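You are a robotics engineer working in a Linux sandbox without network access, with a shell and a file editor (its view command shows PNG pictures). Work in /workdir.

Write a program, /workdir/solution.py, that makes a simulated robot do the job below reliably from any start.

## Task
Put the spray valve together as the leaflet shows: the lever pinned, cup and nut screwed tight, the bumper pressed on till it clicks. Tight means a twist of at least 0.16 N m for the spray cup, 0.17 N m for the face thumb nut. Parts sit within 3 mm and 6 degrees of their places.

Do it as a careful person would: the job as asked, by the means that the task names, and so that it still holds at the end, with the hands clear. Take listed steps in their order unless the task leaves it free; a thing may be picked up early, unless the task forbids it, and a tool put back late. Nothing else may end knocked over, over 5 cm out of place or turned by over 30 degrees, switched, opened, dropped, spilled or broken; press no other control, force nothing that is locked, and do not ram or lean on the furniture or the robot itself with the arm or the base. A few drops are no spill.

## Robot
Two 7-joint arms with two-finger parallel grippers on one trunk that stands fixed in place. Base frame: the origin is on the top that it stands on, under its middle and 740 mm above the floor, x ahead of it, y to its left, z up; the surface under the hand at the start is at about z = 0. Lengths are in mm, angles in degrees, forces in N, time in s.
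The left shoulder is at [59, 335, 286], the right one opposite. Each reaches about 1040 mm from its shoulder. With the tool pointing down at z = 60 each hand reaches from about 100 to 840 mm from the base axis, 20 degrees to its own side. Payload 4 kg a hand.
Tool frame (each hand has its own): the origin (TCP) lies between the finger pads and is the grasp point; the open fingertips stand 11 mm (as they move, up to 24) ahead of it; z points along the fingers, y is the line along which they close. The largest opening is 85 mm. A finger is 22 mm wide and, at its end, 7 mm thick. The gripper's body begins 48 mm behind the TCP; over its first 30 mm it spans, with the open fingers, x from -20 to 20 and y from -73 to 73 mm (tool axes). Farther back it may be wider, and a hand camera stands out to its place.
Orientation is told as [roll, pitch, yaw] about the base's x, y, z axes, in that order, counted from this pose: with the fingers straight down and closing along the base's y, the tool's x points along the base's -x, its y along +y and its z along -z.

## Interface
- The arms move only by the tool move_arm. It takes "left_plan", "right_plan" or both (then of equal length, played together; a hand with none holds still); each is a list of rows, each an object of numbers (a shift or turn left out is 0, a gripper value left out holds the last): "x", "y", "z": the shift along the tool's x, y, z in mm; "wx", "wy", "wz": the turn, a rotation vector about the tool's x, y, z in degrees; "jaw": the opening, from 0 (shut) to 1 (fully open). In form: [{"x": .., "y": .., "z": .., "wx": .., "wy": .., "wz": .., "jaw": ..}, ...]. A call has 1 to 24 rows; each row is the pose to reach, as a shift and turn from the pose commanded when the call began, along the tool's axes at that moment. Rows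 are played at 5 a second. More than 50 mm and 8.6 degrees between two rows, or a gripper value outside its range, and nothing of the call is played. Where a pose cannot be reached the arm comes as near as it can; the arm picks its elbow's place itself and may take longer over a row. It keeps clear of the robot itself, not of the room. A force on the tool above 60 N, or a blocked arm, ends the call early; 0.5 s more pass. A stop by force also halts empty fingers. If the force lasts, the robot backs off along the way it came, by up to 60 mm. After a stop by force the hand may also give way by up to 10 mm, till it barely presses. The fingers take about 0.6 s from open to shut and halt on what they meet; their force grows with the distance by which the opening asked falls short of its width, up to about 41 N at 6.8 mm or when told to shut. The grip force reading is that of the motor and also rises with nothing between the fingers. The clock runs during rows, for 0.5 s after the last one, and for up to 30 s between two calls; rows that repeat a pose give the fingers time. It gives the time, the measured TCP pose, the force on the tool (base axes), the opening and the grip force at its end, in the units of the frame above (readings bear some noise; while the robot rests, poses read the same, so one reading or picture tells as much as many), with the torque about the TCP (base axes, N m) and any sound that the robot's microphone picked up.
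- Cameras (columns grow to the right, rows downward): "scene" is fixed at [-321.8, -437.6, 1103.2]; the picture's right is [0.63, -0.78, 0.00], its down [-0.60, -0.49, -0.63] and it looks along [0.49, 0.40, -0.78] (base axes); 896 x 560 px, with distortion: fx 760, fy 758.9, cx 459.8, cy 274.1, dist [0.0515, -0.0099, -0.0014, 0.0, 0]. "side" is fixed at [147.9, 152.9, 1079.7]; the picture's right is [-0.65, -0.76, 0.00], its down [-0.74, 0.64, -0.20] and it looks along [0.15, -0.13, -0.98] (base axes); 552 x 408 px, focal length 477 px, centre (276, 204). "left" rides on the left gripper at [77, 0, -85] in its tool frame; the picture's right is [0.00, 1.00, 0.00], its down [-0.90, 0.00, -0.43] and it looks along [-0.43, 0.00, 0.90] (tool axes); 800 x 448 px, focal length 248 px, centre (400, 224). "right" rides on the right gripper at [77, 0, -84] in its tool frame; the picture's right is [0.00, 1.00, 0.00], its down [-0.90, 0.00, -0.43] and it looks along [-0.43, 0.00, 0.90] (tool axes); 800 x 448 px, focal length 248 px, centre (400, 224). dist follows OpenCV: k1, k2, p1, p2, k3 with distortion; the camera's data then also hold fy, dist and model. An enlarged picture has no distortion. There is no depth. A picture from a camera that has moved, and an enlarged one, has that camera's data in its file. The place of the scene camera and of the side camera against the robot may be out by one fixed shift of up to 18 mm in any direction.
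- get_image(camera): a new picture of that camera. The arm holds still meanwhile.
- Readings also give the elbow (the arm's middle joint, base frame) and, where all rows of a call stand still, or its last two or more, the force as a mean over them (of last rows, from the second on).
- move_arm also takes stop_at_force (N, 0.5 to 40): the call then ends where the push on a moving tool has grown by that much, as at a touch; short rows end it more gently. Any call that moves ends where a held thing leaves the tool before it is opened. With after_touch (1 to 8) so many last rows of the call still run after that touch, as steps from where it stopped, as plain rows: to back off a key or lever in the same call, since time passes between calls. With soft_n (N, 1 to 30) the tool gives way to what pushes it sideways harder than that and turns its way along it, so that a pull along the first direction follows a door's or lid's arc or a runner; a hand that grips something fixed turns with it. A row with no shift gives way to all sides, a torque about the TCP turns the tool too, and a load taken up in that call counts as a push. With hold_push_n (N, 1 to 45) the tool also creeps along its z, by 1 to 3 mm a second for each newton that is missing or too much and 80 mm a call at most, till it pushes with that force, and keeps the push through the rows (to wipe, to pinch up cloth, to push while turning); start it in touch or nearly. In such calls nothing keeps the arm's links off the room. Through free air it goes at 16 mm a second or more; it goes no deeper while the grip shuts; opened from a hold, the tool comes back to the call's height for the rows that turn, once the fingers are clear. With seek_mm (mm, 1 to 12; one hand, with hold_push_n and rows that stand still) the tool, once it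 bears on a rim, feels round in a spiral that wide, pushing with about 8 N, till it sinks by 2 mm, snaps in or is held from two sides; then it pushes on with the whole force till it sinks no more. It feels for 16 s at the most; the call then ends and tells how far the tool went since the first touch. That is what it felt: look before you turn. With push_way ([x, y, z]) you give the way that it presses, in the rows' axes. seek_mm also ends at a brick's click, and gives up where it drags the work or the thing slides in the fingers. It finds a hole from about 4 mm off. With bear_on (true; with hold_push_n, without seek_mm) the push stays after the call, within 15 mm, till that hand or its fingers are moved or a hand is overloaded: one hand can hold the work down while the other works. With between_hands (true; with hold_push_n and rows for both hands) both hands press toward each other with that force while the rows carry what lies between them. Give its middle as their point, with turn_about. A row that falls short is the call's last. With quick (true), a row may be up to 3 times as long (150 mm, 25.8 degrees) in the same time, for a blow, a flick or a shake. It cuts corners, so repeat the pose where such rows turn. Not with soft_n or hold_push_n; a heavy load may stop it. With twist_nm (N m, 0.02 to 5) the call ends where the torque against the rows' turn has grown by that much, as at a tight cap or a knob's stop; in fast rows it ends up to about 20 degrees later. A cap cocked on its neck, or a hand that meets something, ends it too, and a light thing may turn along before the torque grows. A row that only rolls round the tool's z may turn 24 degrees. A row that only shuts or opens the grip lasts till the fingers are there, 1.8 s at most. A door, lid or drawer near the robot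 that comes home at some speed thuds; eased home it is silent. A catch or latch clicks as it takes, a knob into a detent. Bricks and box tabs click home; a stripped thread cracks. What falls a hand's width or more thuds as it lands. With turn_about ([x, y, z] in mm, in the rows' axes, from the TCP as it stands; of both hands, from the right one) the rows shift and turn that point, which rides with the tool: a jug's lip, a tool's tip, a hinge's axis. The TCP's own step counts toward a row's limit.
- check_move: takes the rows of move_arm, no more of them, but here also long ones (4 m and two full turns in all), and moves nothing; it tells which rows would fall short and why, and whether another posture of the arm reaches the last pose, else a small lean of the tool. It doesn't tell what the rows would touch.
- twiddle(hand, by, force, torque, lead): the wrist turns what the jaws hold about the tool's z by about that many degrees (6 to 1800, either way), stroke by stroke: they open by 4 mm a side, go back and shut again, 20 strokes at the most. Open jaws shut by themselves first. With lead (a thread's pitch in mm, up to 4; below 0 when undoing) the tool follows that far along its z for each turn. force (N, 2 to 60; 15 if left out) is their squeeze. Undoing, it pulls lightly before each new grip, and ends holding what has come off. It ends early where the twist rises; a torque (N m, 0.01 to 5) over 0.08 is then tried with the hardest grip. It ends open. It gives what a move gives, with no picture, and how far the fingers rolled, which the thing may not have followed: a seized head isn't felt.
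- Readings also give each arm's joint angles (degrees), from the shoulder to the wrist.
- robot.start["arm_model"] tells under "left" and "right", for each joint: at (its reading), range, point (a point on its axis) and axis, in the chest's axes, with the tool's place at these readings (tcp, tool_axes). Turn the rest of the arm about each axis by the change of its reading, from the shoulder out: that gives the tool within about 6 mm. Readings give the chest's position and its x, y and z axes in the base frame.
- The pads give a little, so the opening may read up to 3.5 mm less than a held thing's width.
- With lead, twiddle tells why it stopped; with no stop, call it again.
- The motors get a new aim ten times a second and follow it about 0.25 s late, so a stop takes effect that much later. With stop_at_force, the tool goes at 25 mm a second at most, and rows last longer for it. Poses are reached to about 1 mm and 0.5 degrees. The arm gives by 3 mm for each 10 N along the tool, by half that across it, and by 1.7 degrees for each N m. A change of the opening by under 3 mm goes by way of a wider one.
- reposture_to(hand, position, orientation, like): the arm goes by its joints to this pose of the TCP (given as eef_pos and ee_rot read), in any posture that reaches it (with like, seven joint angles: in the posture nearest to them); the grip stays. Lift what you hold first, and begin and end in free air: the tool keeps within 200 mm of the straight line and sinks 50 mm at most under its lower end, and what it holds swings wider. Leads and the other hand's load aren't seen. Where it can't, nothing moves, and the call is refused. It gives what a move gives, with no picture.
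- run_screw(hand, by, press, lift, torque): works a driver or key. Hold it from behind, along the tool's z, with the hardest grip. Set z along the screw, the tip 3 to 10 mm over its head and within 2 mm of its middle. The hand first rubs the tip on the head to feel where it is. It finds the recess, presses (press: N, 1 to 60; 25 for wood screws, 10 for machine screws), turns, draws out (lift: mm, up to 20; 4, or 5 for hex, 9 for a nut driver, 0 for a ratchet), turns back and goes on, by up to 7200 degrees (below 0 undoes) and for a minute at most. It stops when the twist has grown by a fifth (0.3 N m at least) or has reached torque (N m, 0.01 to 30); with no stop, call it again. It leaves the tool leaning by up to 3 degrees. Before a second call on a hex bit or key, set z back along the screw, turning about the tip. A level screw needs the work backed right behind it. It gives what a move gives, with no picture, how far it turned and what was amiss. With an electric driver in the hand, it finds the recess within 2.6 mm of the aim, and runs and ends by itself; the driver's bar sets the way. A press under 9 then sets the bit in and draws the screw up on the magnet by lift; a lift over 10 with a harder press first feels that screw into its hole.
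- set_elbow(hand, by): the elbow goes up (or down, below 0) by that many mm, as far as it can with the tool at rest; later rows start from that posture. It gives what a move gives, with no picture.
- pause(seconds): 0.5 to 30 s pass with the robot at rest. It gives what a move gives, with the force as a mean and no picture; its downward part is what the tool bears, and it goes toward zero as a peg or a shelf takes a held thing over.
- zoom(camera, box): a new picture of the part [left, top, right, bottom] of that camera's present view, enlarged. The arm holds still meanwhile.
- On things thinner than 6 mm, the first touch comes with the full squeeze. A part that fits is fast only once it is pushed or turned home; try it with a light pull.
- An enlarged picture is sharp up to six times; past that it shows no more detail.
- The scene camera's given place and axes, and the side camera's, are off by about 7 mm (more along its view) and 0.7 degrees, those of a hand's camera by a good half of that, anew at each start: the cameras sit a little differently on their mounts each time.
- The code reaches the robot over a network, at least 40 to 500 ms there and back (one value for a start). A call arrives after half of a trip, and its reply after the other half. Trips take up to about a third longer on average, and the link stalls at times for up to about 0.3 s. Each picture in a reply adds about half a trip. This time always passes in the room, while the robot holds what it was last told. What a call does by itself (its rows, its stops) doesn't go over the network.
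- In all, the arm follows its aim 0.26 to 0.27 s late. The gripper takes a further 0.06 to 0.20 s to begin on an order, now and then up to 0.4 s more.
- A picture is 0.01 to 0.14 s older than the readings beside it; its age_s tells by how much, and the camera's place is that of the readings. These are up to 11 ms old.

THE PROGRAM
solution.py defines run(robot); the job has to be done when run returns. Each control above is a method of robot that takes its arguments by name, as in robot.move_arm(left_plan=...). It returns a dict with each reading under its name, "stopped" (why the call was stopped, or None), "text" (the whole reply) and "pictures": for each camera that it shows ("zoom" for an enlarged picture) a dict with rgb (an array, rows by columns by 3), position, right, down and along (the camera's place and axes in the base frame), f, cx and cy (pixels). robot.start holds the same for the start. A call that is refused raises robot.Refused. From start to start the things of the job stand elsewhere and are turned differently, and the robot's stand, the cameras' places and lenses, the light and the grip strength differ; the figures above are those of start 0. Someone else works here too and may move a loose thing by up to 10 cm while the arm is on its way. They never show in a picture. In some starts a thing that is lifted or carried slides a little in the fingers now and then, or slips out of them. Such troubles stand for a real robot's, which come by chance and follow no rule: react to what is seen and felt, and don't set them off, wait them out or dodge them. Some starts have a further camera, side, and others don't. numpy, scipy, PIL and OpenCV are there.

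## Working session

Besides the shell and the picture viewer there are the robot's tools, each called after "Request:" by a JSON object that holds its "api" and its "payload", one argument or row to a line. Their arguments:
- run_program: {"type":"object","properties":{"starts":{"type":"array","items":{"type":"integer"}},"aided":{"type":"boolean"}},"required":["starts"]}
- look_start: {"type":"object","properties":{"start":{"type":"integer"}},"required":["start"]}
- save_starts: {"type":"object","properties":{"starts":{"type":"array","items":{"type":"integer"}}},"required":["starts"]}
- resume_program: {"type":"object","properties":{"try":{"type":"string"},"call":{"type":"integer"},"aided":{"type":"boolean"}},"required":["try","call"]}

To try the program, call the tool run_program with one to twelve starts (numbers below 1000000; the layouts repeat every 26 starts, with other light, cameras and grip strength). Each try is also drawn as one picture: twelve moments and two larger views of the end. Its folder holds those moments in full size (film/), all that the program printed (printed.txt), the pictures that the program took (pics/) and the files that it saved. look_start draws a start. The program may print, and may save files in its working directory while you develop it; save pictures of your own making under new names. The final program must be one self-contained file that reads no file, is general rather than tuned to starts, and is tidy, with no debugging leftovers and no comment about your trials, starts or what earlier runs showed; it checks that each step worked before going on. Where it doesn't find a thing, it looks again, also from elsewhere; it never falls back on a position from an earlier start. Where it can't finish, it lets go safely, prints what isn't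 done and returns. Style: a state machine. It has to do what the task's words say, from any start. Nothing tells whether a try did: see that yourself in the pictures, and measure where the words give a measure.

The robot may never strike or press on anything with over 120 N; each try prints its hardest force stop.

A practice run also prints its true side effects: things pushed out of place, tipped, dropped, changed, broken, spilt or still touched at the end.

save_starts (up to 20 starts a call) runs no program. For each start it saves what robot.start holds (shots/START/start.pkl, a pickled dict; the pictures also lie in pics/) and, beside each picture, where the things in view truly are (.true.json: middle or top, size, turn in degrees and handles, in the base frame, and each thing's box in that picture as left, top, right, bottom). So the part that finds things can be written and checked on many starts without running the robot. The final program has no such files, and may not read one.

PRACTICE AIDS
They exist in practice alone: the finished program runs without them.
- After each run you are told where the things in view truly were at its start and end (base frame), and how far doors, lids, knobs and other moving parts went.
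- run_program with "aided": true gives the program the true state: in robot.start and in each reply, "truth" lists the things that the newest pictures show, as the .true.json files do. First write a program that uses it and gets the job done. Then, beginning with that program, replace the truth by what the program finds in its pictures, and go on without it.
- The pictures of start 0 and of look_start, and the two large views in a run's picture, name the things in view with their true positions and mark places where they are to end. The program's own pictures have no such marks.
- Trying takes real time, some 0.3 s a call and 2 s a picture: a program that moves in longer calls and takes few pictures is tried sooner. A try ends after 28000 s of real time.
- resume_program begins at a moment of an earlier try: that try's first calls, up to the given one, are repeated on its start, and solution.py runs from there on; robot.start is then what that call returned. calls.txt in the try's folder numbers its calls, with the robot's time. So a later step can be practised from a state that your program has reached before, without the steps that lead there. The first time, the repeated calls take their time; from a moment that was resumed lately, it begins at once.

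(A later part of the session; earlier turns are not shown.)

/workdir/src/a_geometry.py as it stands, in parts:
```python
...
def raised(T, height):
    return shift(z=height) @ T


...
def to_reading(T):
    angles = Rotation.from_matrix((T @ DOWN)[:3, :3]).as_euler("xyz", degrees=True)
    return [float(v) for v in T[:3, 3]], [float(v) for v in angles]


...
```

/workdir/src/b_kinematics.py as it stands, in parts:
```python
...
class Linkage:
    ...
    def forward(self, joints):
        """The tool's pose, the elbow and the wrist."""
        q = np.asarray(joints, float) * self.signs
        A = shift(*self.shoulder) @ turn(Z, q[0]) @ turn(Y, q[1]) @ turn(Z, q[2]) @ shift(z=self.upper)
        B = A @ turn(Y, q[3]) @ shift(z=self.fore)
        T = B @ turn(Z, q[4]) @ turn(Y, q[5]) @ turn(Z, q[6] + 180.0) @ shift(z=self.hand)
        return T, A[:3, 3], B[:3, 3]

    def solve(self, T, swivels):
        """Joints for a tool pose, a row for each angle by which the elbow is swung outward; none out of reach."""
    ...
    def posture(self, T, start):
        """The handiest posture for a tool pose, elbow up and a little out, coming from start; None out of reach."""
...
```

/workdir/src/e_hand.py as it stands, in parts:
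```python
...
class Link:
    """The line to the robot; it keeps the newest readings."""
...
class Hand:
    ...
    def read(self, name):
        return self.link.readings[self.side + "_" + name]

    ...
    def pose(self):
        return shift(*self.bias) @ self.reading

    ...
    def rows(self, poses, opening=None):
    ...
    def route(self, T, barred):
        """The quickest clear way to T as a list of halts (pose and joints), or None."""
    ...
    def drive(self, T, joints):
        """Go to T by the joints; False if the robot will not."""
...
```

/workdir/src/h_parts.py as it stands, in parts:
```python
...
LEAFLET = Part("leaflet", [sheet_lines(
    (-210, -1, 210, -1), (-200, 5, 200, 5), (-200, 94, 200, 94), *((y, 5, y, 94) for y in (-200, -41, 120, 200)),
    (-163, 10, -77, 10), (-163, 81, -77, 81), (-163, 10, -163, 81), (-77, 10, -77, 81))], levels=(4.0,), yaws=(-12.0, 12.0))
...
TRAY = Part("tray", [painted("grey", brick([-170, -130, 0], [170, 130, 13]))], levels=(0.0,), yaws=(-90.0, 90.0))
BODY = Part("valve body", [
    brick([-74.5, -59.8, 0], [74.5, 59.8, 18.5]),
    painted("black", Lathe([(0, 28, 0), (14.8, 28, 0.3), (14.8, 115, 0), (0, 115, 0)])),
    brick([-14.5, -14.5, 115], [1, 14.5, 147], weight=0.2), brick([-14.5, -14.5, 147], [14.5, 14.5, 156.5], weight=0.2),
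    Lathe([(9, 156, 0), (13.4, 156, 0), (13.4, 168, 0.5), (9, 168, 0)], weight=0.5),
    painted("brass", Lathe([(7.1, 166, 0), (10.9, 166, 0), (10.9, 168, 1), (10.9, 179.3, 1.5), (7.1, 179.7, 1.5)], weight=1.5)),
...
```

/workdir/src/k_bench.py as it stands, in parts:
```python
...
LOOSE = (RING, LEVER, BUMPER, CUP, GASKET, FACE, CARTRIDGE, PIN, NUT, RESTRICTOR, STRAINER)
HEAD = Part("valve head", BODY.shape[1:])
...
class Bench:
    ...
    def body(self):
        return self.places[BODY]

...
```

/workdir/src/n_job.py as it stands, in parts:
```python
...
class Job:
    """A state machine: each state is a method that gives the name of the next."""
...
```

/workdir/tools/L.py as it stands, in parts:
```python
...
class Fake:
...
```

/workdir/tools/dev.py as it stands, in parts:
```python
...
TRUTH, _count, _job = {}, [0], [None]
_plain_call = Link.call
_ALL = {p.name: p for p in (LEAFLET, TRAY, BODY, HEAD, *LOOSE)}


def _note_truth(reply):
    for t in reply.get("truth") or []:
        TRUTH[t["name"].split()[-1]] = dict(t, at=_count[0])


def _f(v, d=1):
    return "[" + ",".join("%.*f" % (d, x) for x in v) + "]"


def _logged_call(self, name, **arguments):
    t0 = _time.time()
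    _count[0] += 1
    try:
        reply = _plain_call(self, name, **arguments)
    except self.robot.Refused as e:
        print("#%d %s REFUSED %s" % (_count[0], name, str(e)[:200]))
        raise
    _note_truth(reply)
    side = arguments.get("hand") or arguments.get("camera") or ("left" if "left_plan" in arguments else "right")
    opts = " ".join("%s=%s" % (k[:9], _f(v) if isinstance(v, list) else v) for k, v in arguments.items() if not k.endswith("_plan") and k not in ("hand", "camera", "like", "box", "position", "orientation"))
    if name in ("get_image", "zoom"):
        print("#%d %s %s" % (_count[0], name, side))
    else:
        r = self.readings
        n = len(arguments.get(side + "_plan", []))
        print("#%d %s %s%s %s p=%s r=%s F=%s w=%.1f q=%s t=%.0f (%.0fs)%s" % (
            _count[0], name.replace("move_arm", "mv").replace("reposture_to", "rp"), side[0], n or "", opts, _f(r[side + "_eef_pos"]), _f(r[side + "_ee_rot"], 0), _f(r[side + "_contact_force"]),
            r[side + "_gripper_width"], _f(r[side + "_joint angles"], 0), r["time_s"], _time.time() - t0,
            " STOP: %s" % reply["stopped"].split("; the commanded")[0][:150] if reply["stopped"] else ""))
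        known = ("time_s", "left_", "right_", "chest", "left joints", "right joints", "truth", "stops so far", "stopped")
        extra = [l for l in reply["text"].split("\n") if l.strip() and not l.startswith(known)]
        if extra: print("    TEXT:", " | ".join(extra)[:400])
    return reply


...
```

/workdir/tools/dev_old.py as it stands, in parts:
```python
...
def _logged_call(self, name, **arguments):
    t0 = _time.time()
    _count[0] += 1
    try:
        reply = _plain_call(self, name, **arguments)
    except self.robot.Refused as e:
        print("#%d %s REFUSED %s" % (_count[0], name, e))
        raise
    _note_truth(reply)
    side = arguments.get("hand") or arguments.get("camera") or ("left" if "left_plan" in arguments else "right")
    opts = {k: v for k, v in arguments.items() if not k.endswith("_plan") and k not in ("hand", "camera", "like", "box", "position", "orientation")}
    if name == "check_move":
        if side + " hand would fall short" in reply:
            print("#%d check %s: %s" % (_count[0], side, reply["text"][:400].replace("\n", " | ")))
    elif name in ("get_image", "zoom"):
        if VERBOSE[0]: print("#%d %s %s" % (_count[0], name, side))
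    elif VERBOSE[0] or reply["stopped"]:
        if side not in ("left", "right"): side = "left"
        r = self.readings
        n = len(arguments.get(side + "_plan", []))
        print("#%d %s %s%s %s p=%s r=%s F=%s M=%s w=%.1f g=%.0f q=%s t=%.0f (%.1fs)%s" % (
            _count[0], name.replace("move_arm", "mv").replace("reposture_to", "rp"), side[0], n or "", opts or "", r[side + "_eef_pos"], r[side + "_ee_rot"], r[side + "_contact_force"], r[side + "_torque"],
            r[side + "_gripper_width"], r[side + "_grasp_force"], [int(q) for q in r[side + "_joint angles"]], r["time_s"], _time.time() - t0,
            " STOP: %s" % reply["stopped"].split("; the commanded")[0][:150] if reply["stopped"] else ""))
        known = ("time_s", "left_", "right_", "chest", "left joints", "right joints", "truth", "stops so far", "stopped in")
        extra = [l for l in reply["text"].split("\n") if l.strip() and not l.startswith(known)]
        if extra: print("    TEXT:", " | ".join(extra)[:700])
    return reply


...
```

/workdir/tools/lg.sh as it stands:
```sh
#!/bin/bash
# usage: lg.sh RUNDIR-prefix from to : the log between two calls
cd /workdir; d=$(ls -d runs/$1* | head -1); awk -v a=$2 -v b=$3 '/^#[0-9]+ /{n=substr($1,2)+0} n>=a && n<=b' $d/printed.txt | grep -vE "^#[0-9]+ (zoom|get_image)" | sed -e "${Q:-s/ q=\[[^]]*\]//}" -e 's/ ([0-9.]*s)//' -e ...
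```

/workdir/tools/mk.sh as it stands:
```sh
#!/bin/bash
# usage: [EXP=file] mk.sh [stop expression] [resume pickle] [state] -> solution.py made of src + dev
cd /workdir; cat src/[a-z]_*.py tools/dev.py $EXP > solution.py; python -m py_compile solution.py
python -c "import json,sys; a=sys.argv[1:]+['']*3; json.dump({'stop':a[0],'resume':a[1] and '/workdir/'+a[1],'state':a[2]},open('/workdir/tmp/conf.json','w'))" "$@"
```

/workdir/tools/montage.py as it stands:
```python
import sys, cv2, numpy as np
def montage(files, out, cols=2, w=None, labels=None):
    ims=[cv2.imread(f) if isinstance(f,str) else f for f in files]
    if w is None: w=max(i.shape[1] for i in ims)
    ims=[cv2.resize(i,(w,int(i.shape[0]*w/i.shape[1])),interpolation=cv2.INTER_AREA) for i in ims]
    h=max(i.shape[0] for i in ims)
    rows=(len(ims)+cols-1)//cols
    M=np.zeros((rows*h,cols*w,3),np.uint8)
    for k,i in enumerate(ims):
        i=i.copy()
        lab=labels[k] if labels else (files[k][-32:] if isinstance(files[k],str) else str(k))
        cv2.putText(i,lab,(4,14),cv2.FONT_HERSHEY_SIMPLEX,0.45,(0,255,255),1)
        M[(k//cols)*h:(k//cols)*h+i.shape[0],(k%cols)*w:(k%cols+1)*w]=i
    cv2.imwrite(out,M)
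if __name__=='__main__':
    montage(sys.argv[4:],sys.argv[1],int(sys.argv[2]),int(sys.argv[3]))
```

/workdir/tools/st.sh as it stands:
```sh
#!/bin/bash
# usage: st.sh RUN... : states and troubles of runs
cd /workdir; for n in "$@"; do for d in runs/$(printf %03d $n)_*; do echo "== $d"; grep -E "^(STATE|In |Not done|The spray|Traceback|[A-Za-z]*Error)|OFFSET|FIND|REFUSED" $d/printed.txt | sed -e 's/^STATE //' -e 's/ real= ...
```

```bash
cd /workdir; tools/st.sh 41; python - <<'E'
s=open('/workdir/tools/dev.py').read()
s=s.replace('''_plain_call = Link.call
''','''_plain_call = Link.call
_say = print


def print(*words):
    line = " ".join(map(str, words))
    with open("log.txt", "a") as f:
        f.write(line + "\\n")
    if line.startswith(("Not done", "The spray")):
        _say(line[:60])


''')
open('/workdir/tools/dev.py','w').write(s)
E
sed -i 's#\$d/printed.txt#$(ls $d/log.txt 2>/dev/null || echo $d/printed.txt)#' tools/st.sh tools/lg.sh
```

```text
== runs/041_start0
calibrate valve body call=0 t=0 ; survey valve body call=2 t=0 ; stand_body valve body call=14 t=12 ; thread_ring hold-open ring call=61 t=146 ; centre_ring hold-open ring call=90 t=208 ring[-1,0,22]/0; RING OFFSET [-1.37 -1.13 -0.  ]; insert_cartridge valve cartridge call=91 t=208 ring[-1,0,22]/0; push_home valve cartridge call=116 t=251 ring[-1,0,22]/0 cart[32,0,130]/97; pin_lever pivot pin call=130 t=273 ring[-1,0,22]/0 cart[22,0,130]/90; #158 reposture_to REFUSED it found no way there; nothing moved; #159 reposture_to REFUSED it found no way there; nothing moved; #160 reposture_to REFUSED it found no way there; nothing moved; #161 reposture_to REFUSED it found no way there; nothing moved; #163 reposture_to REFUSED it found no way there; nothing moved; In pin_lever: the right hand finds no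 way to its goal; 
recover pivot pin call=163 t=330 ring[-1,0,22]/0 cart[22,0,130]/90; survey pivot pin call=164 t=331 ring[-1,0,22]/0 cart[22,0,130]/90; pin_lever pivot pin call=176 t=347 ring[-1,0,22]/0 cart[22,0,130]/90; #179 reposture_to REFUSED it found no way there; nothing moved; #180 reposture_to REFUSED it found no way there; nothing moved; #182 reposture_to REFUSED it found no way there; nothing moved; #184 reposture_to REFUSED it found no way there; nothing moved; #186 reposture_to REFUSED it found no way there; nothing moved; In pin_lever: the right hand finds no way to its goal; 
recover pivot pin call=186 t=385 ring[-1,0,22]/0 cart[22,0,130]/90; survey pivot pin call=187 t=387 ring[-1,0,22]/0 cart[22,0,130]/90; pin_lever pivot pin call=199 t=402 ring[-1,0,22]/0 cart[22,0,130]/90; #202 reposture_to REFUSED it found no way there; nothing moved; #203 reposture_to REFUSED it found no way there; nothing moved; #205 reposture_to REFUSED it found no way there; nothing moved; #207 reposture_to REFUSED it found no way there; nothing moved; #209 reposture_to REFUSED it found no way there; nothing moved; In pin_lever: the right hand finds no way to its goal; 
recover pivot pin call=209 t=436 ring[-1,0,22]/0 cart[22,0,130]/90; survey pivot pin call=210 t=438 ring[-1,0,22]/0 cart[22,0,130]/90; pin_lever pivot pin call=222 t=453 ring[-1,0,22]/0 cart[22,0,130]/90; #225 reposture_to REFUSED it found no way there; nothing moved; #226 reposture_to REFUSED it found no way there; nothing moved; #228 reposture_to REFUSED it found no way there; nothing moved; #230 reposture_to REFUSED it found no way there; nothing moved; #232 reposture_to REFUSED it found no way there; nothing moved; In pin_lever: the right hand finds no way to its goal; 
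recover pivot pin call=232 t=484 ring[-1,0,22]/0 cart[22,0,130]/90; survey pivot pin call=233 t=486 ring[-1,0,22]/0 cart[22,0,130]/90; pin_lever pivot pin call=245 t=501 ring[-1,0,22]/0 cart[22,0,130]/90; #248 reposture_to REFUSED it found no way there; nothing moved; #249 reposture_to REFUSED it found no way there; nothing moved; #251 reposture_to REFUSED it found no way there; nothing moved; #253 reposture_to REFUSED it found no way there; nothing moved; #255 reposture_to REFUSED it found no way there; nothing moved; In pin_lever: the right hand finds no way to its goal; 
recover pivot pin call=255 t=538 ring[-1,0,22]/0 cart[22,0,130]/90; survey pivot pin call=256 t=540 ring[-1,0,22]/0 cart[22,0,130]/90; pin_lever pivot pin call=268 t=556 ring[-1,0,22]/0 cart[22,0,130]/90; #271 reposture_to REFUSED it found no way there; nothing moved; #272 reposture_to REFUSED it found no way there; nothing moved; #274 reposture_to REFUSED it found no way there; nothing moved; #276 reposture_to REFUSED it found no way there; nothing moved; #278 reposture_to REFUSED it found no way there; nothing moved; In pin_lever: the right hand finds no way to its goal; 
recover pivot pin call=278 t=593 ring[-1,0,22]/0 cart[22,0,130]/90; survey pivot pin call=279 t=595 ring[-1,0,22]/0 cart[22,0,130]/90; pin_lever pivot pin call=291 t=610 ring[-1,0,22]/0 cart[22,0,130]/90; #294 reposture_to REFUSED it found no way there; nothing moved; #295 reposture_to REFUSED it found no way there; nothing moved; #297 reposture_to REFUSED it found no way there; nothing moved; #299 reposture_to REFUSED it found no way there; nothing moved; #301 reposture_to REFUSED it found no way there; nothing moved; In pin_lever: the right hand finds no way to its goal; 
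give_up pivot pin call=301 t=644 ring[-1,0,22]/0 cart[22,0,130]/90; Not done: pivot pin, squeeze lever, mesh strainer, flow restrictor, spray cup, face gasket, spray face, face thumb nut, rubber bumper; 
== runs/041_start3
calibrate valve body call=0 t=0 ; survey valve body call=2 t=0 ; stand_body valve body call=14 t=14 ; In stand_body: the valve body is not seen where it should be; 
recover valve body call=20 t=57 ; survey valve body call=21 t=65 ; stand_body valve body call=33 t=80 ; thread_ring hold-open ring call=118 t=322 ; centre_ring hold-open ring call=147 t=388 ring[0,0,22]/0; RING OFFSET [-0.87  0.51 -0.  ]; insert_cartridge valve cartridge call=148 t=388 ring[0,0,22]/0; In insert_cartridge: the right hand finds no way to its goal; 
recover valve cartridge call=163 t=416 ring[0,0,22]/0; survey valve cartridge call=165 t=433 ring[0,0,22]/0; insert_cartridge valve cartridge call=177 t=449 ring[0,0,22]/0; In insert_cartridge: the right hand finds no way to its goal; 
recover valve cartridge call=178 t=479 ring[0,0,22]/0; survey valve cartridge call=179 t=487 ring[0,0,22]/0; insert_cartridge valve cartridge call=191 t=503 ring[0,0,22]/0; In insert_cartridge: the right hand finds no way to its goal; 
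recover valve cartridge call=192 t=528 ring[0,0,22]/0; survey valve cartridge call=193 t=536 ring[0,0,22]/0; insert_cartridge valve cartridge call=205 t=550 ring[0,0,22]/0; In insert_cartridge: the right hand finds no way to its goal; 
recover valve cartridge call=206 t=583 ring[0,0,22]/0; survey valve cartridge call=207 t=590 ring[0,0,22]/0; insert_cartridge valve cartridge call=219 t=604 ring[0,0,22]/0; In insert_cartridge: the right hand finds no way to its goal; 
recover valve cartridge call=220 t=636 ring[0,0,22]/0; survey valve cartridge call=221 t=643 ring[0,0,22]/0; insert_cartridge valve cartridge call=233 t=658 ring[0,0,22]/0; In insert_cartridge: the right hand finds no way to its goal; 
recover valve cartridge call=234 t=691 ring[0,0,22]/0; survey valve cartridge call=235 t=699 ring[0,0,22]/0; insert_cartridge valve cartridge call=247 t=713 ring[0,0,22]/0; In insert_cartridge: the right hand finds no way to its goal; 
give_up valve cartridge call=248 t=741 ring[0,0,22]/0; Not done: valve cartridge, pivot pin, squeeze lever, mesh strainer, flow restrictor, spray cup, face gasket, spray face, face thumb nut, rubber bumper; 
== runs/041_start6
calibrate valve body call=0 t=0 ; survey valve body call=2 t=0 ;   FIND spray cup 0.28 [195,-269,27] truth ([195.0, -270.0, 27.0], 0); stand_body valve body call=28 t=63 ; thread_ring hold-open ring call=59 t=134 ; centre_ring hold-open ring call=84 t=193 ring[-1,0,22]/0; RING OFFSET [-0.83 -1.65 -0.  ]; insert_cartridge valve cartridge call=85 t=193 ring[-1,0,22]/0; push_home valve cartridge call=110 t=268 ring[-1,-0,22]/0 cart[25,0,130]/90; pin_lever pivot pin call=119 t=283 ring[-1,-0,22]/0 cart[23,0,130]/90; #149 reposture_to REFUSED it found no way there; nothing moved; #150 reposture_to REFUSED it found no way there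; nothing moved; #151 reposture_to REFUSED it found no way there; nothing moved; #152 reposture_to REFUSED it found no way there; nothing moved; #154 reposture_to REFUSED it found no way there; nothing moved; In pin_lever: the right hand finds no way to its goal; 
recover pivot pin call=154 t=343 ring[-1,-0,22]/0 cart[23,0,130]/90; survey pivot pin call=155 t=344 ring[-1,-0,22]/0 cart[23,0,130]/90;   FIND spray cup 0.05 [446,15,23] truth ([195.0, -270.0, 27.0], 0); pin_lever pivot pin call=167 t=358 ring[-1,-0,22]/0 cart[23,0,130]/90; #170 reposture_to REFUSED it found no way there; nothing moved; #172 reposture_to REFUSED it found no way there; nothing moved; #174 reposture_to REFUSED it found no way there; nothing moved; #176 reposture_to REFUSED it found no way there; nothing moved; #177 reposture_to REFUSED it found no way there; nothing moved; In pin_lever: the right hand finds no way to its goal; 
recover pivot pin call=177 t=398 ring[-1,-0,22]/0 cart[23,0,130]/90; survey pivot pin call=178 t=401 ring[-1,-0,22]/0 cart[23,0,130]/90;   FIND spray cup 0.05 [442,15,23] truth ([195.0, -270.0, 27.0], 0); pin_lever pivot pin call=190 t=417 ring[-1,-0,22]/0 cart[23,0,130]/90; #193 reposture_to REFUSED it found no way there; nothing moved; #195 reposture_to REFUSED it found no way there; nothing moved; #197 reposture_to REFUSED it found no way there; nothing moved; #199 reposture_to REFUSED it found no way there; nothing moved; #200 reposture_to REFUSED it found no way there; nothing moved; In pin_lever: the right hand finds no way to its goal; 
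recover pivot pin call=200 t=454 ring[-1,-0,22]/0 cart[23,0,130]/90; survey pivot pin call=201 t=457 ring[-1,-0,22]/0 cart[23,0,130]/90;   FIND spray cup 0.05 [440,22,23] truth ([195.0, -270.0, 27.0], 0); pin_lever pivot pin call=213 t=472 ring[-1,-0,22]/0 cart[23,0,130]/90; #216 reposture_to REFUSED it found no way there; nothing moved; #218 reposture_to REFUSED it found no way there; nothing moved; #220 reposture_to REFUSED it found no way there; nothing moved; #222 reposture_to REFUSED it found no way there; nothing moved; #223 reposture_to REFUSED it found no way there; nothing moved; In pin_lever: the right hand finds no way to its goal; 
recover pivot pin call=223 t=504 ring[-1,-0,22]/0 cart[23,0,130]/90; survey pivot pin call=224 t=507 ring[-1,-0,22]/0 cart[23,0,130]/90;   FIND spray cup 0.05 [440,22,23] truth ([195.0, -270.0, 27.0], 0); pin_lever pivot pin call=236 t=522 ring[-1,-0,22]/0 cart[23,0,130]/90; #239 reposture_to REFUSED it found no way there; nothing moved; #241 reposture_to REFUSED it found no way there; nothing moved; #243 reposture_to REFUSED it found no way there; nothing moved; #245 reposture_to REFUSED it found no way there; nothing moved; #246 reposture_to REFUSED it found no way there; nothing moved; In pin_lever: the right hand finds no way to its goal; 
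recover pivot pin call=246 t=562 ring[-1,-0,22]/0 cart[23,0,130]/90; survey pivot pin call=247 t=564 ring[-1,-0,22]/0 cart[23,0,130]/90;   FIND spray cup 0.05 [440,22,23] truth ([195.0, -270.0, 27.0], 0); pin_lever pivot pin call=259 t=580 ring[-1,-0,22]/0 cart[23,0,130]/90; #262 reposture_to REFUSED it found no way there; nothing moved; #264 reposture_to REFUSED it found no way there; nothing moved; #266 reposture_to REFUSED it found no way there; nothing moved; #268 reposture_to REFUSED it found no way there; nothing moved; #270 reposture_to REFUSED it found no way there; nothing moved; In pin_lever: the right hand finds no way to its goal; 
recover pivot pin call=270 t=617 ring[-1,-0,22]/0 cart[23,0,130]/90; survey pivot pin call=271 t=619 ring[-1,-0,22]/0 cart[23,0,130]/90;   FIND spray cup 0.05 [445,18,23] truth ([195.0, -270.0, 27.0], 0); pin_lever pivot pin call=283 t=635 ring[-1,-0,22]/0 cart[23,0,130]/90; #286 reposture_to REFUSED it found no way there; nothing moved; #288 reposture_to REFUSED it found no way there; nothing moved; #290 reposture_to REFUSED it found no way there; nothing moved; #292 reposture_to REFUSED it found no way there; nothing moved; #293 reposture_to REFUSED it found no way there; nothing moved; In pin_lever: the right hand finds no way to its goal; 
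give_up pivot pin call=293 t=670 ring[-1,-0,22]/0 cart[23,0,130]/90; Not done: pivot pin, squeeze lever, mesh strainer, flow restrictor, spray cup, face gasket, spray face, face thumb nut, rubber bumper; 
== runs/041_start9
calibrate valve body call=0 t=0 ; survey valve body call=2 t=0 ; stand_body valve body call=14 t=14 ; thread_ring hold-open ring call=46 t=120 ; In thread_ring: the hold-open ring has left the fingers; 
recover hold-open ring call=64 t=163 ; survey hold-open ring call=67 t=177 ;   FIND hold-open ring 0.44 [319,66,0] truth ([314.0, 55.0, 22.0], 0); thread_ring hold-open ring call=79 t=192 ; In thread_ring: no grip suits the hold-open ring as it lies; 
recover hold-open ring call=79 t=192 ; survey hold-open ring call=81 t=232 ;   FIND hold-open ring 0.42 [315,63,0] truth ([314.0, 55.0, 22.0], 0); thread_ring hold-open ring call=93 t=247 ; In thread_ring: no grip suits the hold-open ring as it lies; 
recover hold-open ring call=93 t=247 ; survey hold-open ring call=95 t=287 ;   FIND hold-open ring 0.44 [319,66,0] truth ([314.0, 55.0, 22.0], 0); thread_ring hold-open ring call=107 t=302 ; In thread_ring: no grip suits the hold-open ring as it lies; 
recover hold-open ring call=107 t=302 ; survey hold-open ring call=109 t=338 ;   FIND hold-open ring 0.41 [316,63,0] truth ([314.0, 55.0, 22.0], 0); thread_ring hold-open ring call=121 t=353 ; In thread_ring: no grip suits the hold-open ring as it lies; 
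recover hold-open ring call=121 t=353 ; survey hold-open ring call=123 t=396 ;   FIND hold-open ring 0.45 [319,66,0] truth ([314.0, 55.0, 22.0], 0); thread_ring hold-open ring call=135 t=411 ; In thread_ring: no grip suits the hold-open ring as it lies; 
recover hold-open ring call=135 t=411 ; survey hold-open ring call=137 t=454 ;   FIND hold-open ring 0.45 [319,66,0] truth ([314.0, 55.0, 22.0], 0); thread_ring hold-open ring call=149 t=468 ; In thread_ring: no grip suits the hold-open ring as it lies; 
give_up hold-open ring call=149 t=468 ; Not done: hold-open ring, valve cartridge, pivot pin, squeeze lever, mesh strainer, flow restrictor, spray cup, face gasket, spray face, face thumb nu; 
```

```bash
cd /workdir; cat > tools/st.py <<'E'
import sys,glob,re,os
for a in sys.argv[1:]:
  for d in sorted(glob.glob('/workdir/runs/%03d_*'%int(a))):
    f=d+'/log.txt' if os.path.exists(d+'/log.txt') else d+'/printed.txt'
    out=[];state='';seen={};last=''
    for l in open(f):
        l=l.strip()
        m=re.match(r'STATE (\w+) (.*) call=(\d+) t=(\d+) real=(\d+) ?(.*)',l)
        if m: state='%s:%s@%s'%(m[1],m[2].split()[-1],m[3]); last='%s t=%s real=%s'%(state,m[4],m[5]); continue
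        m=re.match(r'#(\d+) ',l)
        if m: n=m[1]
        if l.startswith('In '):
            k=l.split(': ',1)[1][:70]; seen[k]=seen.get(k,0)+1
            if seen[k]<3: out.append('%s #%s %s'%(state,n,k))
        elif l.startswith(('Not done','The spray')): out.append(l[:32])
        elif l.startswith('NOTE'): out.append(l[5:])
    p=open(d+'/printed.txt').read()
    if 'Traceback' in p: out.append('CRASH '+' '.join(x.strip() for x in p[p.index('Traceback'):].split('\n')[-7:] if not x.strip().startswith(('~','^')))[:400])
    print(os.path.basename(d),last,'|',' | '.join(out),{k[:30]:v for k,v in seen.items() if v>2} or '')
E
Q='s/zzz//' tools/lg.sh 041_start0 130 163
```

```text
#130 mv l4 sf8.0 p=[454.3,159.0,224.3] r=[0,35,0] F=[0.5,-0.2,-0.1] w=0.2 q=[0,52,-40,62,11,105,145] t=273
STATE pin_lever pivot pin call=130 t=273 real=407 ring[-1,0,22]/0 cart[22,0,130]/90
  PLAN squeeze lever right cost=39 cam=5 open=23 tcp=[320.3,-89.9,38.0]
#131 rp l  p=[359.4,490.3,375.4] r=[0,0,-180] F=[-0.2,-0.1,-1.0] w=0.2 q=[-26,4,2,90,0,86,28] t=280
#132 rp r  p=[254.6,-95.5,118.5] r=[0,0,-175] F=[0.6,-0.2,0.1] w=55.0 q=[48,18,-2,128,1,35,-46] t=284
#133 mv r1  p=[254.7,-95.5,118.5] r=[0,0,-175] F=[0.2,-0.3,-0.6] w=22.9 q=[48,18,-2,128,1,35,-46] t=286
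#135 rp r  p=[319.6,-90.0,83.1] r=[0,0,-175] F=[0.1,0.1,-0.8] w=22.9 q=[41,27,-2,121,1,32,-39] t=287
  SEE lever [134, 136] sp=[6,6,4,0,0,6] sup=0.62 merit=0.57 moved=[0.4,-0.1,0.7]/[0,0,0.1] err=[0.2,-0.3,0.4] tilt=90
  SEE lever [134, 136] sp=[2,2,0,0,0,2] sup=0.61 merit=0.56 moved=[0,0,0]/[0,0,0] err=[0.2,-0.2,-0.3] tilt=90
  PLAN squeeze lever right cost=20 cam=5 open=23 tcp=[320.7,-90.0,38.0]
#137 mv r8 sf4.0 p=[319.2,-90.6,46.7] r=[0,0,-175] F=[-0.6,0.1,-0.3] w=22.9 q=[42,32,-1,123,1,25,-39] t=292
#138 mv r1  p=[320.6,-90.9,47.0] r=[0,0,-175] F=[-0.4,-0.3,-0.5] w=22.9 q=[41,32,-1,123,1,25,-39] t=292
#139 mv r1  p=[319.8,-90.6,47.4] r=[0,0,-175] F=[0.4,0.4,-0.2] w=22.9 q=[41,32,-1,123,1,25,-39] t=293
#140 mv r5 sf4.0 p=[320.0,-90.0,37.2] r=[0,0,-175] F=[0.6,-0.6,-0.6] w=22.9 q=[42,34,-1,124,1,23,-39] t=295
  SEE lever [141] sp=[2,2,0,0,0,0] sup=0.54 merit=0.28 moved=[0.3,0.1,0]/[0,0,0] err=[0.5,-0.1,-0.3] tilt=90
#142 mv r1  p=[320.1,-89.9,37.5] r=[0,0,-175] F=[0.1,0.5,0.5] w=9.9 q=[42,34,-1,124,1,23,-39] t=296
#143 mv r3 sf8.0 p=[319.6,-89.1,83.4] r=[0,0,-175] F=[-0.6,-0.2,-1.0] w=9.9 q=[41,27,-2,122,1,32,-39] t=299
  SEE lever [144] sp=[1,0,1,1,1,1] sup=0.52 merit=0.31 moved=[0.2,0,0.4]/[0.1,-0.2,-0.2] err=[0.4,-0.4,-0.4] tilt=90
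  SEE lever [144] sp=[5,1,5,2,6,2] sup=0.52 merit=0.31 moved=[0.2,0,0.6]/[0.1,-0.1,-0.2] err=[0.4,-0.4,-0.3] tilt=90
  SEE lever [144] sp=[5,1,5,2,6,2] sup=0.44 merit=0.27 moved=[-0.1,-0.1,5.9]/[0.3,-9.3,0.2] err=[-0.3,-0.4,-1.6] tilt=90
  SEE lever [144] sp=[5,1,5,2,6,2] sup=0.52 merit=0.30 moved=[1.1,0,-5.9]/[-0.8,9.7,-0.2] err=[0.4,-0.4,-0.2] tilt=90
  SEE lever [144] sp=[5,1,5,2,6,2] sup=0.25 merit=0.14 moved=[1.2,0.9,1.8]/[1.2,0.5,1.6] err=[-0.8,0.4,-13.3] tilt=90
  SEE lever [144] sp=[5,1,5,2,6,2] sup=0.34 merit=0.23 moved=[2.6,-0.1,-12.0]/[-0.8,6.4,-0.7] err=[-0.5,-0.7,1.1] tilt=90
  PLAN pivot pin left cost=46 cam=-1 open=29 tcp=[296.8,510.5,37.2]
#145 rp r  p=[359.6,-490.2,376.2] r=[0,0,180] F=[0,-0.1,-0.8] w=9.9 q=[-24,4,5,90,0,86,28] t=306
#146 rp l  p=[231.4,510.7,115.9] r=[0,-10,179] F=[0.2,0.6,0.6] w=0.2 q=[-71,22,-40,130,28,45,10] t=309
#147 mv l1  p=[231.5,510.8,115.9] r=[0,-10,180] F=[0.6,0.6,0.4] w=28.7 q=[-71,22,-40,130,28,45,10] t=310
#149 rp l  p=[296.7,510.6,81.2] r=[0,-10,180] F=[-0.6,0.7,0.1] w=28.7 q=[-53,30,-28,124,28,42,5] t=312
  SEE pin [148, 150] sp=[6,6,4,0,0,10] sup=0.56 merit=0.37 moved=[-0.8,-0.3,0.8]/[0,0,-0.2] err=[0.7,0.1,0.5] tilt=90
  PLAN pivot pin left cost=39 cam=-1 open=29 tcp=[296.0,510.2,38.0]
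#151 mv l8 sf4.0 p=[296.4,510.0,45.3] r=[0,-10,180] F=[0.1,0.7,-0.1] w=28.7 q=[-50,35,-24,125,32,36,0] t=317
#152 mv l4 sf4.0 p=[296.5,509.9,38.7] r=[0,-10,179] F=[-0.7,-0.6,0.7] w=28.7 q=[-49,36,-23,126,33,35,0] t=318
  SEE pin [153] sp=[2,2,0,0,0,0] sup=0.57 merit=0.28 moved=[0.2,0.2,0]/[0,0,0] err=[0.9,0.3,0.5] tilt=90
#154 mv l1  p=[296.7,509.9,37.9] r=[0,-10,179] F=[-0.4,-0.2,-0.4] w=15.5 q=[-49,36,-23,126,34,34,0] t=320
#155 mv l3 sf8.0 p=[295.5,511.3,81.9] r=[0,-10,179] F=[0.7,0.6,0.9] w=15.5 q=[-53,30,-28,124,28,42,6] t=322
  SEE pin [156] sp=[1,0,1,1,2,1] sup=0.48 merit=0.37 moved=[-0.3,0,0.6]/[0.9,-0.1,0.3] err=[0.4,0.2,0.2] tilt=90
  SEE pin [156] sp=[5,1,5,2,6,2] sup=0.51 merit=0.39 moved=[0.2,0,1.2]/[1.9,-0.6,0.2] err=[0.9,0.2,0.8] tilt=90
#157 rp l  p=[359.8,490.0,376.1] r=[0,0,-180] F=[-0.7,-0.2,-0.6] w=15.5 q=[-87,12,-72,89,12,87,15] t=327
#158 reposture_to REFUSED it found no way there; nothing moved
#159 reposture_to REFUSED it found no way there; nothing moved
#160 reposture_to REFUSED it found no way there; nothing moved
#161 reposture_to REFUSED it found no way there; nothing moved
#162 rp r  p=[359.3,-490.6,416.2] r=[0,0,-180] F=[0.2,0.3,-1.2] w=9.9 q=[-24,4,5,83,0,94,29] t=330
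#163 reposture_to REFUSED it found no way there; nothing moved
In pin_lever: the right hand finds no way to its goal
STATE recover pivot pin call=163 t=330 real=489 ring[-1,0,22]/0 cart[22,0,130]/90
```

```bash
cd /workdir; cat > tmp/ld.py <<'E'
import sys; sys.path.insert(0,'/workdir/tools')
from L import *
import re
np.set_printoptions(suppress=True,precision=1,linewidth=200)
ALL={p.name:p for p in (LEAFLET,TRAY,BODY,HEAD,*LOOSE)}
def load(run,call):
    d=glob.glob('/workdir/runs/%s*'%run)[0]
    s=pickle.load(open(d+'/state_%d.pkl'%call,'rb'))
    rb=Fake(); rb.start={**pickle.load(open('/workdir/shots/0/start.pkl','rb')),**s['start']}
    for l in open(d+'/log.txt' if os.path.exists(d+'/log.txt') else d+'/printed.txt'):
        m=re.match(r'#(\d+) \w+ ([lr])\d* .*p=(\[.*?\]) r=(\[.*?\]).* w=([\d.]+) q=(\[.*?\])',l)
        if m and int(m[1])<=call:
            h={'l':'left','r':'right'}[m[2]]
            rb.start.update({h+'_eef_pos':eval(m[3]),h+'_ee_rot':eval(m[4]),h+'_gripper_width':float(m[5]),h+'_joint angles':eval(m[6])})
    job=Job(rb); hand={h.side:h for h in job.hands}
    job.part, job.done, job.worker, job.holder = ALL.get(s["part"]), {ALL[n] for n in s["done"]}, hand[s["worker"]], hand.get(s["holder"])
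    for h,row in zip(job.hands,s['hands']):
        h.correction,h.bias,h.aim,name,h.held,h.width,h.way_out=row; h.part=ALL.get(name)
    b=job.bench
    b.fixtures=[(ALL[n],T) for n,T in s['fixtures']]
    b.places,b.fitted=({ALL[n]:T for n,T in s[k].items()} for k in ('places','fitted'))
    job.room.things=s['things']
    return job
E
cat > tmp/t1.py <<'E'
from ld import *
for run,call in (('041_start0',163),('041_start6',154)):
  job=load(run,call); L,R=job.hands
  for h in (R,L):
    way=job.way(h)
    for T in way:
        q=h.linkage.posture(T,h.joints); _,e,w=h.linkage.forward(q)
        print(h.side,np.array(to_reading(T)).ravel(),'z',T[:3,2].round(2),'x',T[:3,0].round(2),q.round(0),'elbow',e.round(),'wrist',w.round())
    r=h.route(way[0],[]); print([ (T[:3,3].round(),q.round()) for T,q in r])
job=load('041_start3',163); L,R=job.hands
way=job.way(R); print(job.bench.body[:3,3],R.pose[:3,3],R.joints)
for T in way:
    q=R.linkage.posture(T,R.joints); print(np.array(to_reading(T)).ravel(),q.round(),R.linkage.solve(T,[15,0,30,45,-15,60]).round())
E
cd tmp; python t1.py
```

```text
right [524.8 140.6 130.6  90.   25.3  -0.2] z [ 0.  1. -0.] x [-0.9  0.   0.4] [  10.   71.  -15.   92. -100.   72. -129.] elbow [ 453. -264.  422.] wrist [ 524. -169.  131.]
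right [484.8 140.6 130.6  90.   25.3  -0.2] z [ 0.  1. -0.] x [-0.9  0.   0.4] [  11.   70.  -15.  100. -104.   74. -122.] elbow [ 448. -258.  430.] wrist [ 484. -169.  131.]
right [458.3 141.7  97.1  65.   48.8 -31.9] z [ 0.2  0.9 -0.3] x [-0.6  0.3  0.8] [  -3.   72.  -46.  117. -137.   40. -109.] elbow [ 460. -353.  413.] wrist [ 394. -148.  183.]
right [428.  142.2  78.8  27.9  62.  -65.1] z [ 0.1  0.9 -0.4] x [-0.2  0.4  0.9] [   6.   63.  -34.  117. -127.   38. -152.] elbow [ 431. -291.  480.] wrist [ 399. -138.  207.]
[(array([525.,  91., 131.]), array([   4.,   71.,  -15.,   95.,  -95.,   74., -128.])), (array([525., 141., 131.]), array([  10.,   71.,  -15.,   92., -100.,   72., -129.]))]
left [396.9 111.3 215.7   0.9 -10.1 -90.5] z [ 0.  -0.2 -1. ] x [ 0.   1.  -0.2] [  26.   15.    0.  108.  -11.   52. -109.] elbow [157. 282. 692.] wrist [393. 166. 520.]
left [396.9 140.3 177.7   0.9 -10.1 -90.5] z [ 0.  -0.2 -1. ] x [ 0.   1.  -0.2] [  22.   17.    0.  114.  -13.   45. -103.] elbow [173. 284. 688.] wrist [393. 195. 482.]
[(array([397., 111., 216.]), array([  26.,   15.,    0.,  108.,  -11.,   52., -109.]))]
right [446.6  59.6 130.5  87.7  25.4  -5.7] z [ 0.1  1.  -0. ] x [-0.9  0.1  0.4] [   1.   68.  -15.  117. -103.   75. -109.] elbow [ 449. -321.  446.] wrist [ 421. -249.  142.]
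right [406.6  59.8 130.5  87.7  25.4  -5.7] z [ 0.1  1.  -0. ] x [-0.9  0.1  0.4] [   3.   68.  -15.  123. -106.   77. -101.] elbow [ 450. -313.  442.] wrist [ 381. -248.  142.]
right [380.2  61.4  96.8  60.2  46.8 -38.5] z [ 0.3  0.9 -0.3] x [-0.5  0.4  0.7] [   1.   65.  -32.  139. -142.   62. -104.] elbow [ 442. -326.  462.] wrist [ 301. -218.  202.]
right [349.7  62.2  78.3  23.9  57.9 -69.8] z [ 0.1  0.9 -0.5] x [-0.2  0.5  0.8] [  -9.   67.  -49.  137. -156.   37. -112.] elbow [ 443. -391.  449.] wrist [ 315. -206.  229.]
[(array([438., -50., 134.]), array([ -16.,   67.,  -15.,  120.,  -86.,   74., -110.])), (array([447.,  60., 130.]), array([   1.,   68.,  -15.,  117., -103.,   75., -109.]))]
left [318.9  34.6 215.8  -0.6 -20.1 -90.2] z [-0.  -0.3 -0.9] x [ 0.   0.9 -0.3] [ 79.  15.  53. 118. -40.  51. -92.] elbow [ 81. 220. 691.] wrist [323. 141. 506.]
left [319.1  63.6 177.8  -0.6 -20.1 -90.2] z [-0.  -0.3 -0.9] x [ 0.   0.9 -0.3] [ 71.  17.  49. 124. -46.  46. -81.] elbow [101. 212. 687.] wrist [323. 170. 468.]
[(array([319.,  35., 216.]), array([ 79.,  15.,  53., 118., -40.,  51., -92.]))]
[358.3  22.4   0. ] [270.1 363.3  81.3] [ 80.  54.  18.  72. -34.  35.  35.]
[451.4  22.8 147.7  -0.4  24.9  -1.2] [ 26.  54. -18.  58.  -1.  89. 139.] [[ 26.  54. -18.  58.  -1.  89. 139.]
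 [ 34.  53.   0.  58. -14.  90. 147.]
 [ 20.  57. -36.  58.  11.  90. 131.]
 [ 14.  61. -52.  58.  24.  92. 123.]
 [ 42.  54.  18.  58. -26.  93. 155.]
 [ 11.  66. -67.  58.  36.  96. 116.]]
[410.4  22.5 147.7  -0.4  24.9  -1.2] [ 27.  49. -19.  68.  -2.  83. 137.] [[ 27.  49. -19.  68.  -2.  83. 137.]
 [ 36.  48.   0.  68. -15.  84. 147.]
 [ 19.  53. -38.  68.  11.  84. 128.]
 [ 13.  58. -54.  68.  23.  87. 118.]
 [ 46.  49.  19.  68. -27.  88. 156.]
 [  9.  64. -69.  68.  35.  91. 110.]]
[421.1  22.8 144.7   0.   35.    0.4] [ 26.  58. -18.  55.  -7.  96. 142.] [[ 26.  58. -18.  55.  -7.  96. 142.]
 [ 33.  57.   0.  55. -18.  98. 149.]
 [ 20.  60. -35.  55.   5.  96. 134.]
 [ 15.  64. -51.  55.  17.  98. 126.]
 [ 40.  58.  18.  55. -30. 101. 157.]
 [ 12.  69. -66.  55.  29. 101. 118.]]
```

```bash
cd /workdir; python - <<'E'
s=open('/workdir/tools/dev.py').read()
s=s.replace('''print("#%d %s REFUSED %s" % (_count[0], name, str(e)[:200]))''','''print("#%d %s REFUSED %s %s" % (_count[0], name, " ".join(_f(arguments[k], 0) for k in ("position", "orientation", "like") if k in arguments), str(e)[:200]))''')
s=s.replace('''    if name in ("get_image", "zoom"):''','''    if name == "check_move":
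        print("#%d check %s" % (_count[0], reply["text"][:400].replace("\\n", " | ")))
    elif name in ("get_image", "zoom"):''')
open('/workdir/tools/dev.py','w').write(s)
E
cat > tmp/exp.py <<'E'

def _exp(self):
    L, R = self.hands
    T = self.way(R)[0]
    for P in (T, raised(T, 200), raised(T, 120), raised(T, 60), raised(T, 30), T):
        self.link.call("check_move", right_plan=R.rows([P]))
        R.drive(P, R.linkage.posture(P, R.joints))
    return "end"
Job.exp = _exp
E
sed -n 155,165p runs/041_start0/calls.txt; EXP=tmp/exp.py tools/mk.sh "" runs/041_start0/state_163.pkl exp
```

```text
155 322.2 s move_arm
156 322.2 s zoom
157 326.9 s reposture_to
158 329.9 s reposture_to
159 331.2 s reposture_to
160 339.2 s reposture_to
161 339.2 s get_image
162 339.3 s zoom
163 339.4 s zoom
164 339.5 s zoom
165 339.6 s zoom
```

Request:
{"api": "resume_program", "payload": {
  "try": "041_start0",
  "call": 157,
  "aided": true
}}

```text
start 0: the program ran to its end; ended at 326 s after 12 calls; force stops 0; side effects: sprayer lever is still touched; sprayer pin is still touched; picture: runs/042_start0/film.png
truly, at the start (base frame, mm): spray valve body middle [421.0, 144.0, 90.0], turned 163.0 degrees; hold-open ring middle [414.0, 519.0, 15.0], turned -91.0 degrees; valve cartridge middle [291.0, 403.0, 19.0], turned -1.0 degrees; squeeze lever middle [358.0, -79.0, 20.0], turned -90.0 degrees; pivot pin middle [299.0, 510.0, 18.0], turned -91.0 degrees; mesh strainer middle [502.0, 287.0, 7.0], turned 71.0 degrees; flow restrictor middle [541.0, 225.0, 5.0], turned 80.0 degrees; face gasket middle [380.0, -190.0, 15.0], turned -90.0 degrees; spray face middle [261.0, 35.0, 6.0], turned -53.0 degrees; spray cup middle [274.0, -230.0, 27.0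], turned -7.0 degrees; face thumb nut middle [490.0, -33.0, 12.0], turned -107.0 degrees; rubber bumper middle [510.0, 381.0, 15.0], turned -46.0 degrees; spray valve leaflet middle [672.0, 149.0, 133.0], turned -90.0 degrees; grey parts tray middle [390.0, -135.0, 7.0], turned -90.0 degrees; grey parts tray middle [383.0, 459.0, 9.0], turned -91.0 degrees
truly, at the end (base frame, mm): spray valve body middle [359.0, 158.0, 90.0], turned 1.0 degrees; hold-open ring middle [358.0, 157.0, 22.0], turned -126.0 degrees; valve cartridge middle [396.0, 156.0, 31.0], turned 83.0 degrees; squeeze lever middle [397.0, -482.0, 359.0], turned -94.0 degrees; pivot pin middle [367.0, 490.0, 356.0], turned -89.0 degrees; mesh strainer middle [502.0, 287.0, 7.0], turned 71.0 degrees; flow restrictor middle [541.0, 225.0, 5.0], turned 80.0 degrees; face gasket middle [380.0, -190.0, 15.0], turned -90.0 degrees; spray face middle [261.0, 35.0, 6.0], turned -53.0 degrees; spray cup middle [274.0, -230.0, 27.0], turned -7.0 degrees; face thumb nut middle [490.0, -33.0, 12.0], turned -107.0 degrees; rubber bumper middle [510.0, 381.0, 15.0], turned -46.0 degrees; grey parts tray middle [383.0, 459.0, 9.0], turned -91.0 degrees
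```

```bash
cd /workdir; W=500 Q='s/zzz//' tools/lg.sh 042 0 999
```

```text
STATE exp pivot pin call=163 t=326 real=0 
#164 check right hand would fall short: row 1 (row 1: joint 4, 7 at its end (1 is at the shoulder); short by 362.0 mm and 83.0 degrees; another posture of the arm reaches the last pose)
#165 reposture_to REFUSED [524,141,131] [90,25,0] [10,71,-15,92,-100,72,-129] it found no way there; nothing moved
#166 check every row is in reach
#167 reposture_to REFUSED [524,141,331] [90,25,0] [6,47,-21,97,-98,66,-148] it found no way there; nothing moved
#168 check every row is in reach
#169 reposture_to REFUSED [524,141,251] [90,25,0] [8,56,-18,97,-100,69,-139] it found no way there; nothing moved
#170 check right hand would fall short: row 1 (row 1: joint 4, 7 at its end (1 is at the shoulder); short by 314.0 mm and 74.0 degrees; another posture of the arm reaches the last pose)
#171 reposture_to REFUSED [524,141,191] [90,25,0] [9,64,-16,96,-101,71,-133] it found no way there; nothing moved
#172 check right hand would fall short: row 1 (row 1: joint 4, 7 at its end (1 is at the shoulder); short by 339.0 mm and 79.0 degrees; another posture of the arm reaches the last pose)
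#173 reposture_to REFUSED [524,141,161] [90,25,0] [9,67,-16,94,-101,71,-131] it found no way there; nothing moved
#174 check right hand would fall short: row 1 (row 1: joint 4, 7 at its end (1 is at the shoulder); short by 362.0 mm and 83.0 degrees; another posture of the arm reaches the last pose)
#175 reposture_to REFUSED [524,141,131] [90,25,0] [10,71,-15,92,-100,72,-129] it found no way there; nothing moved
```

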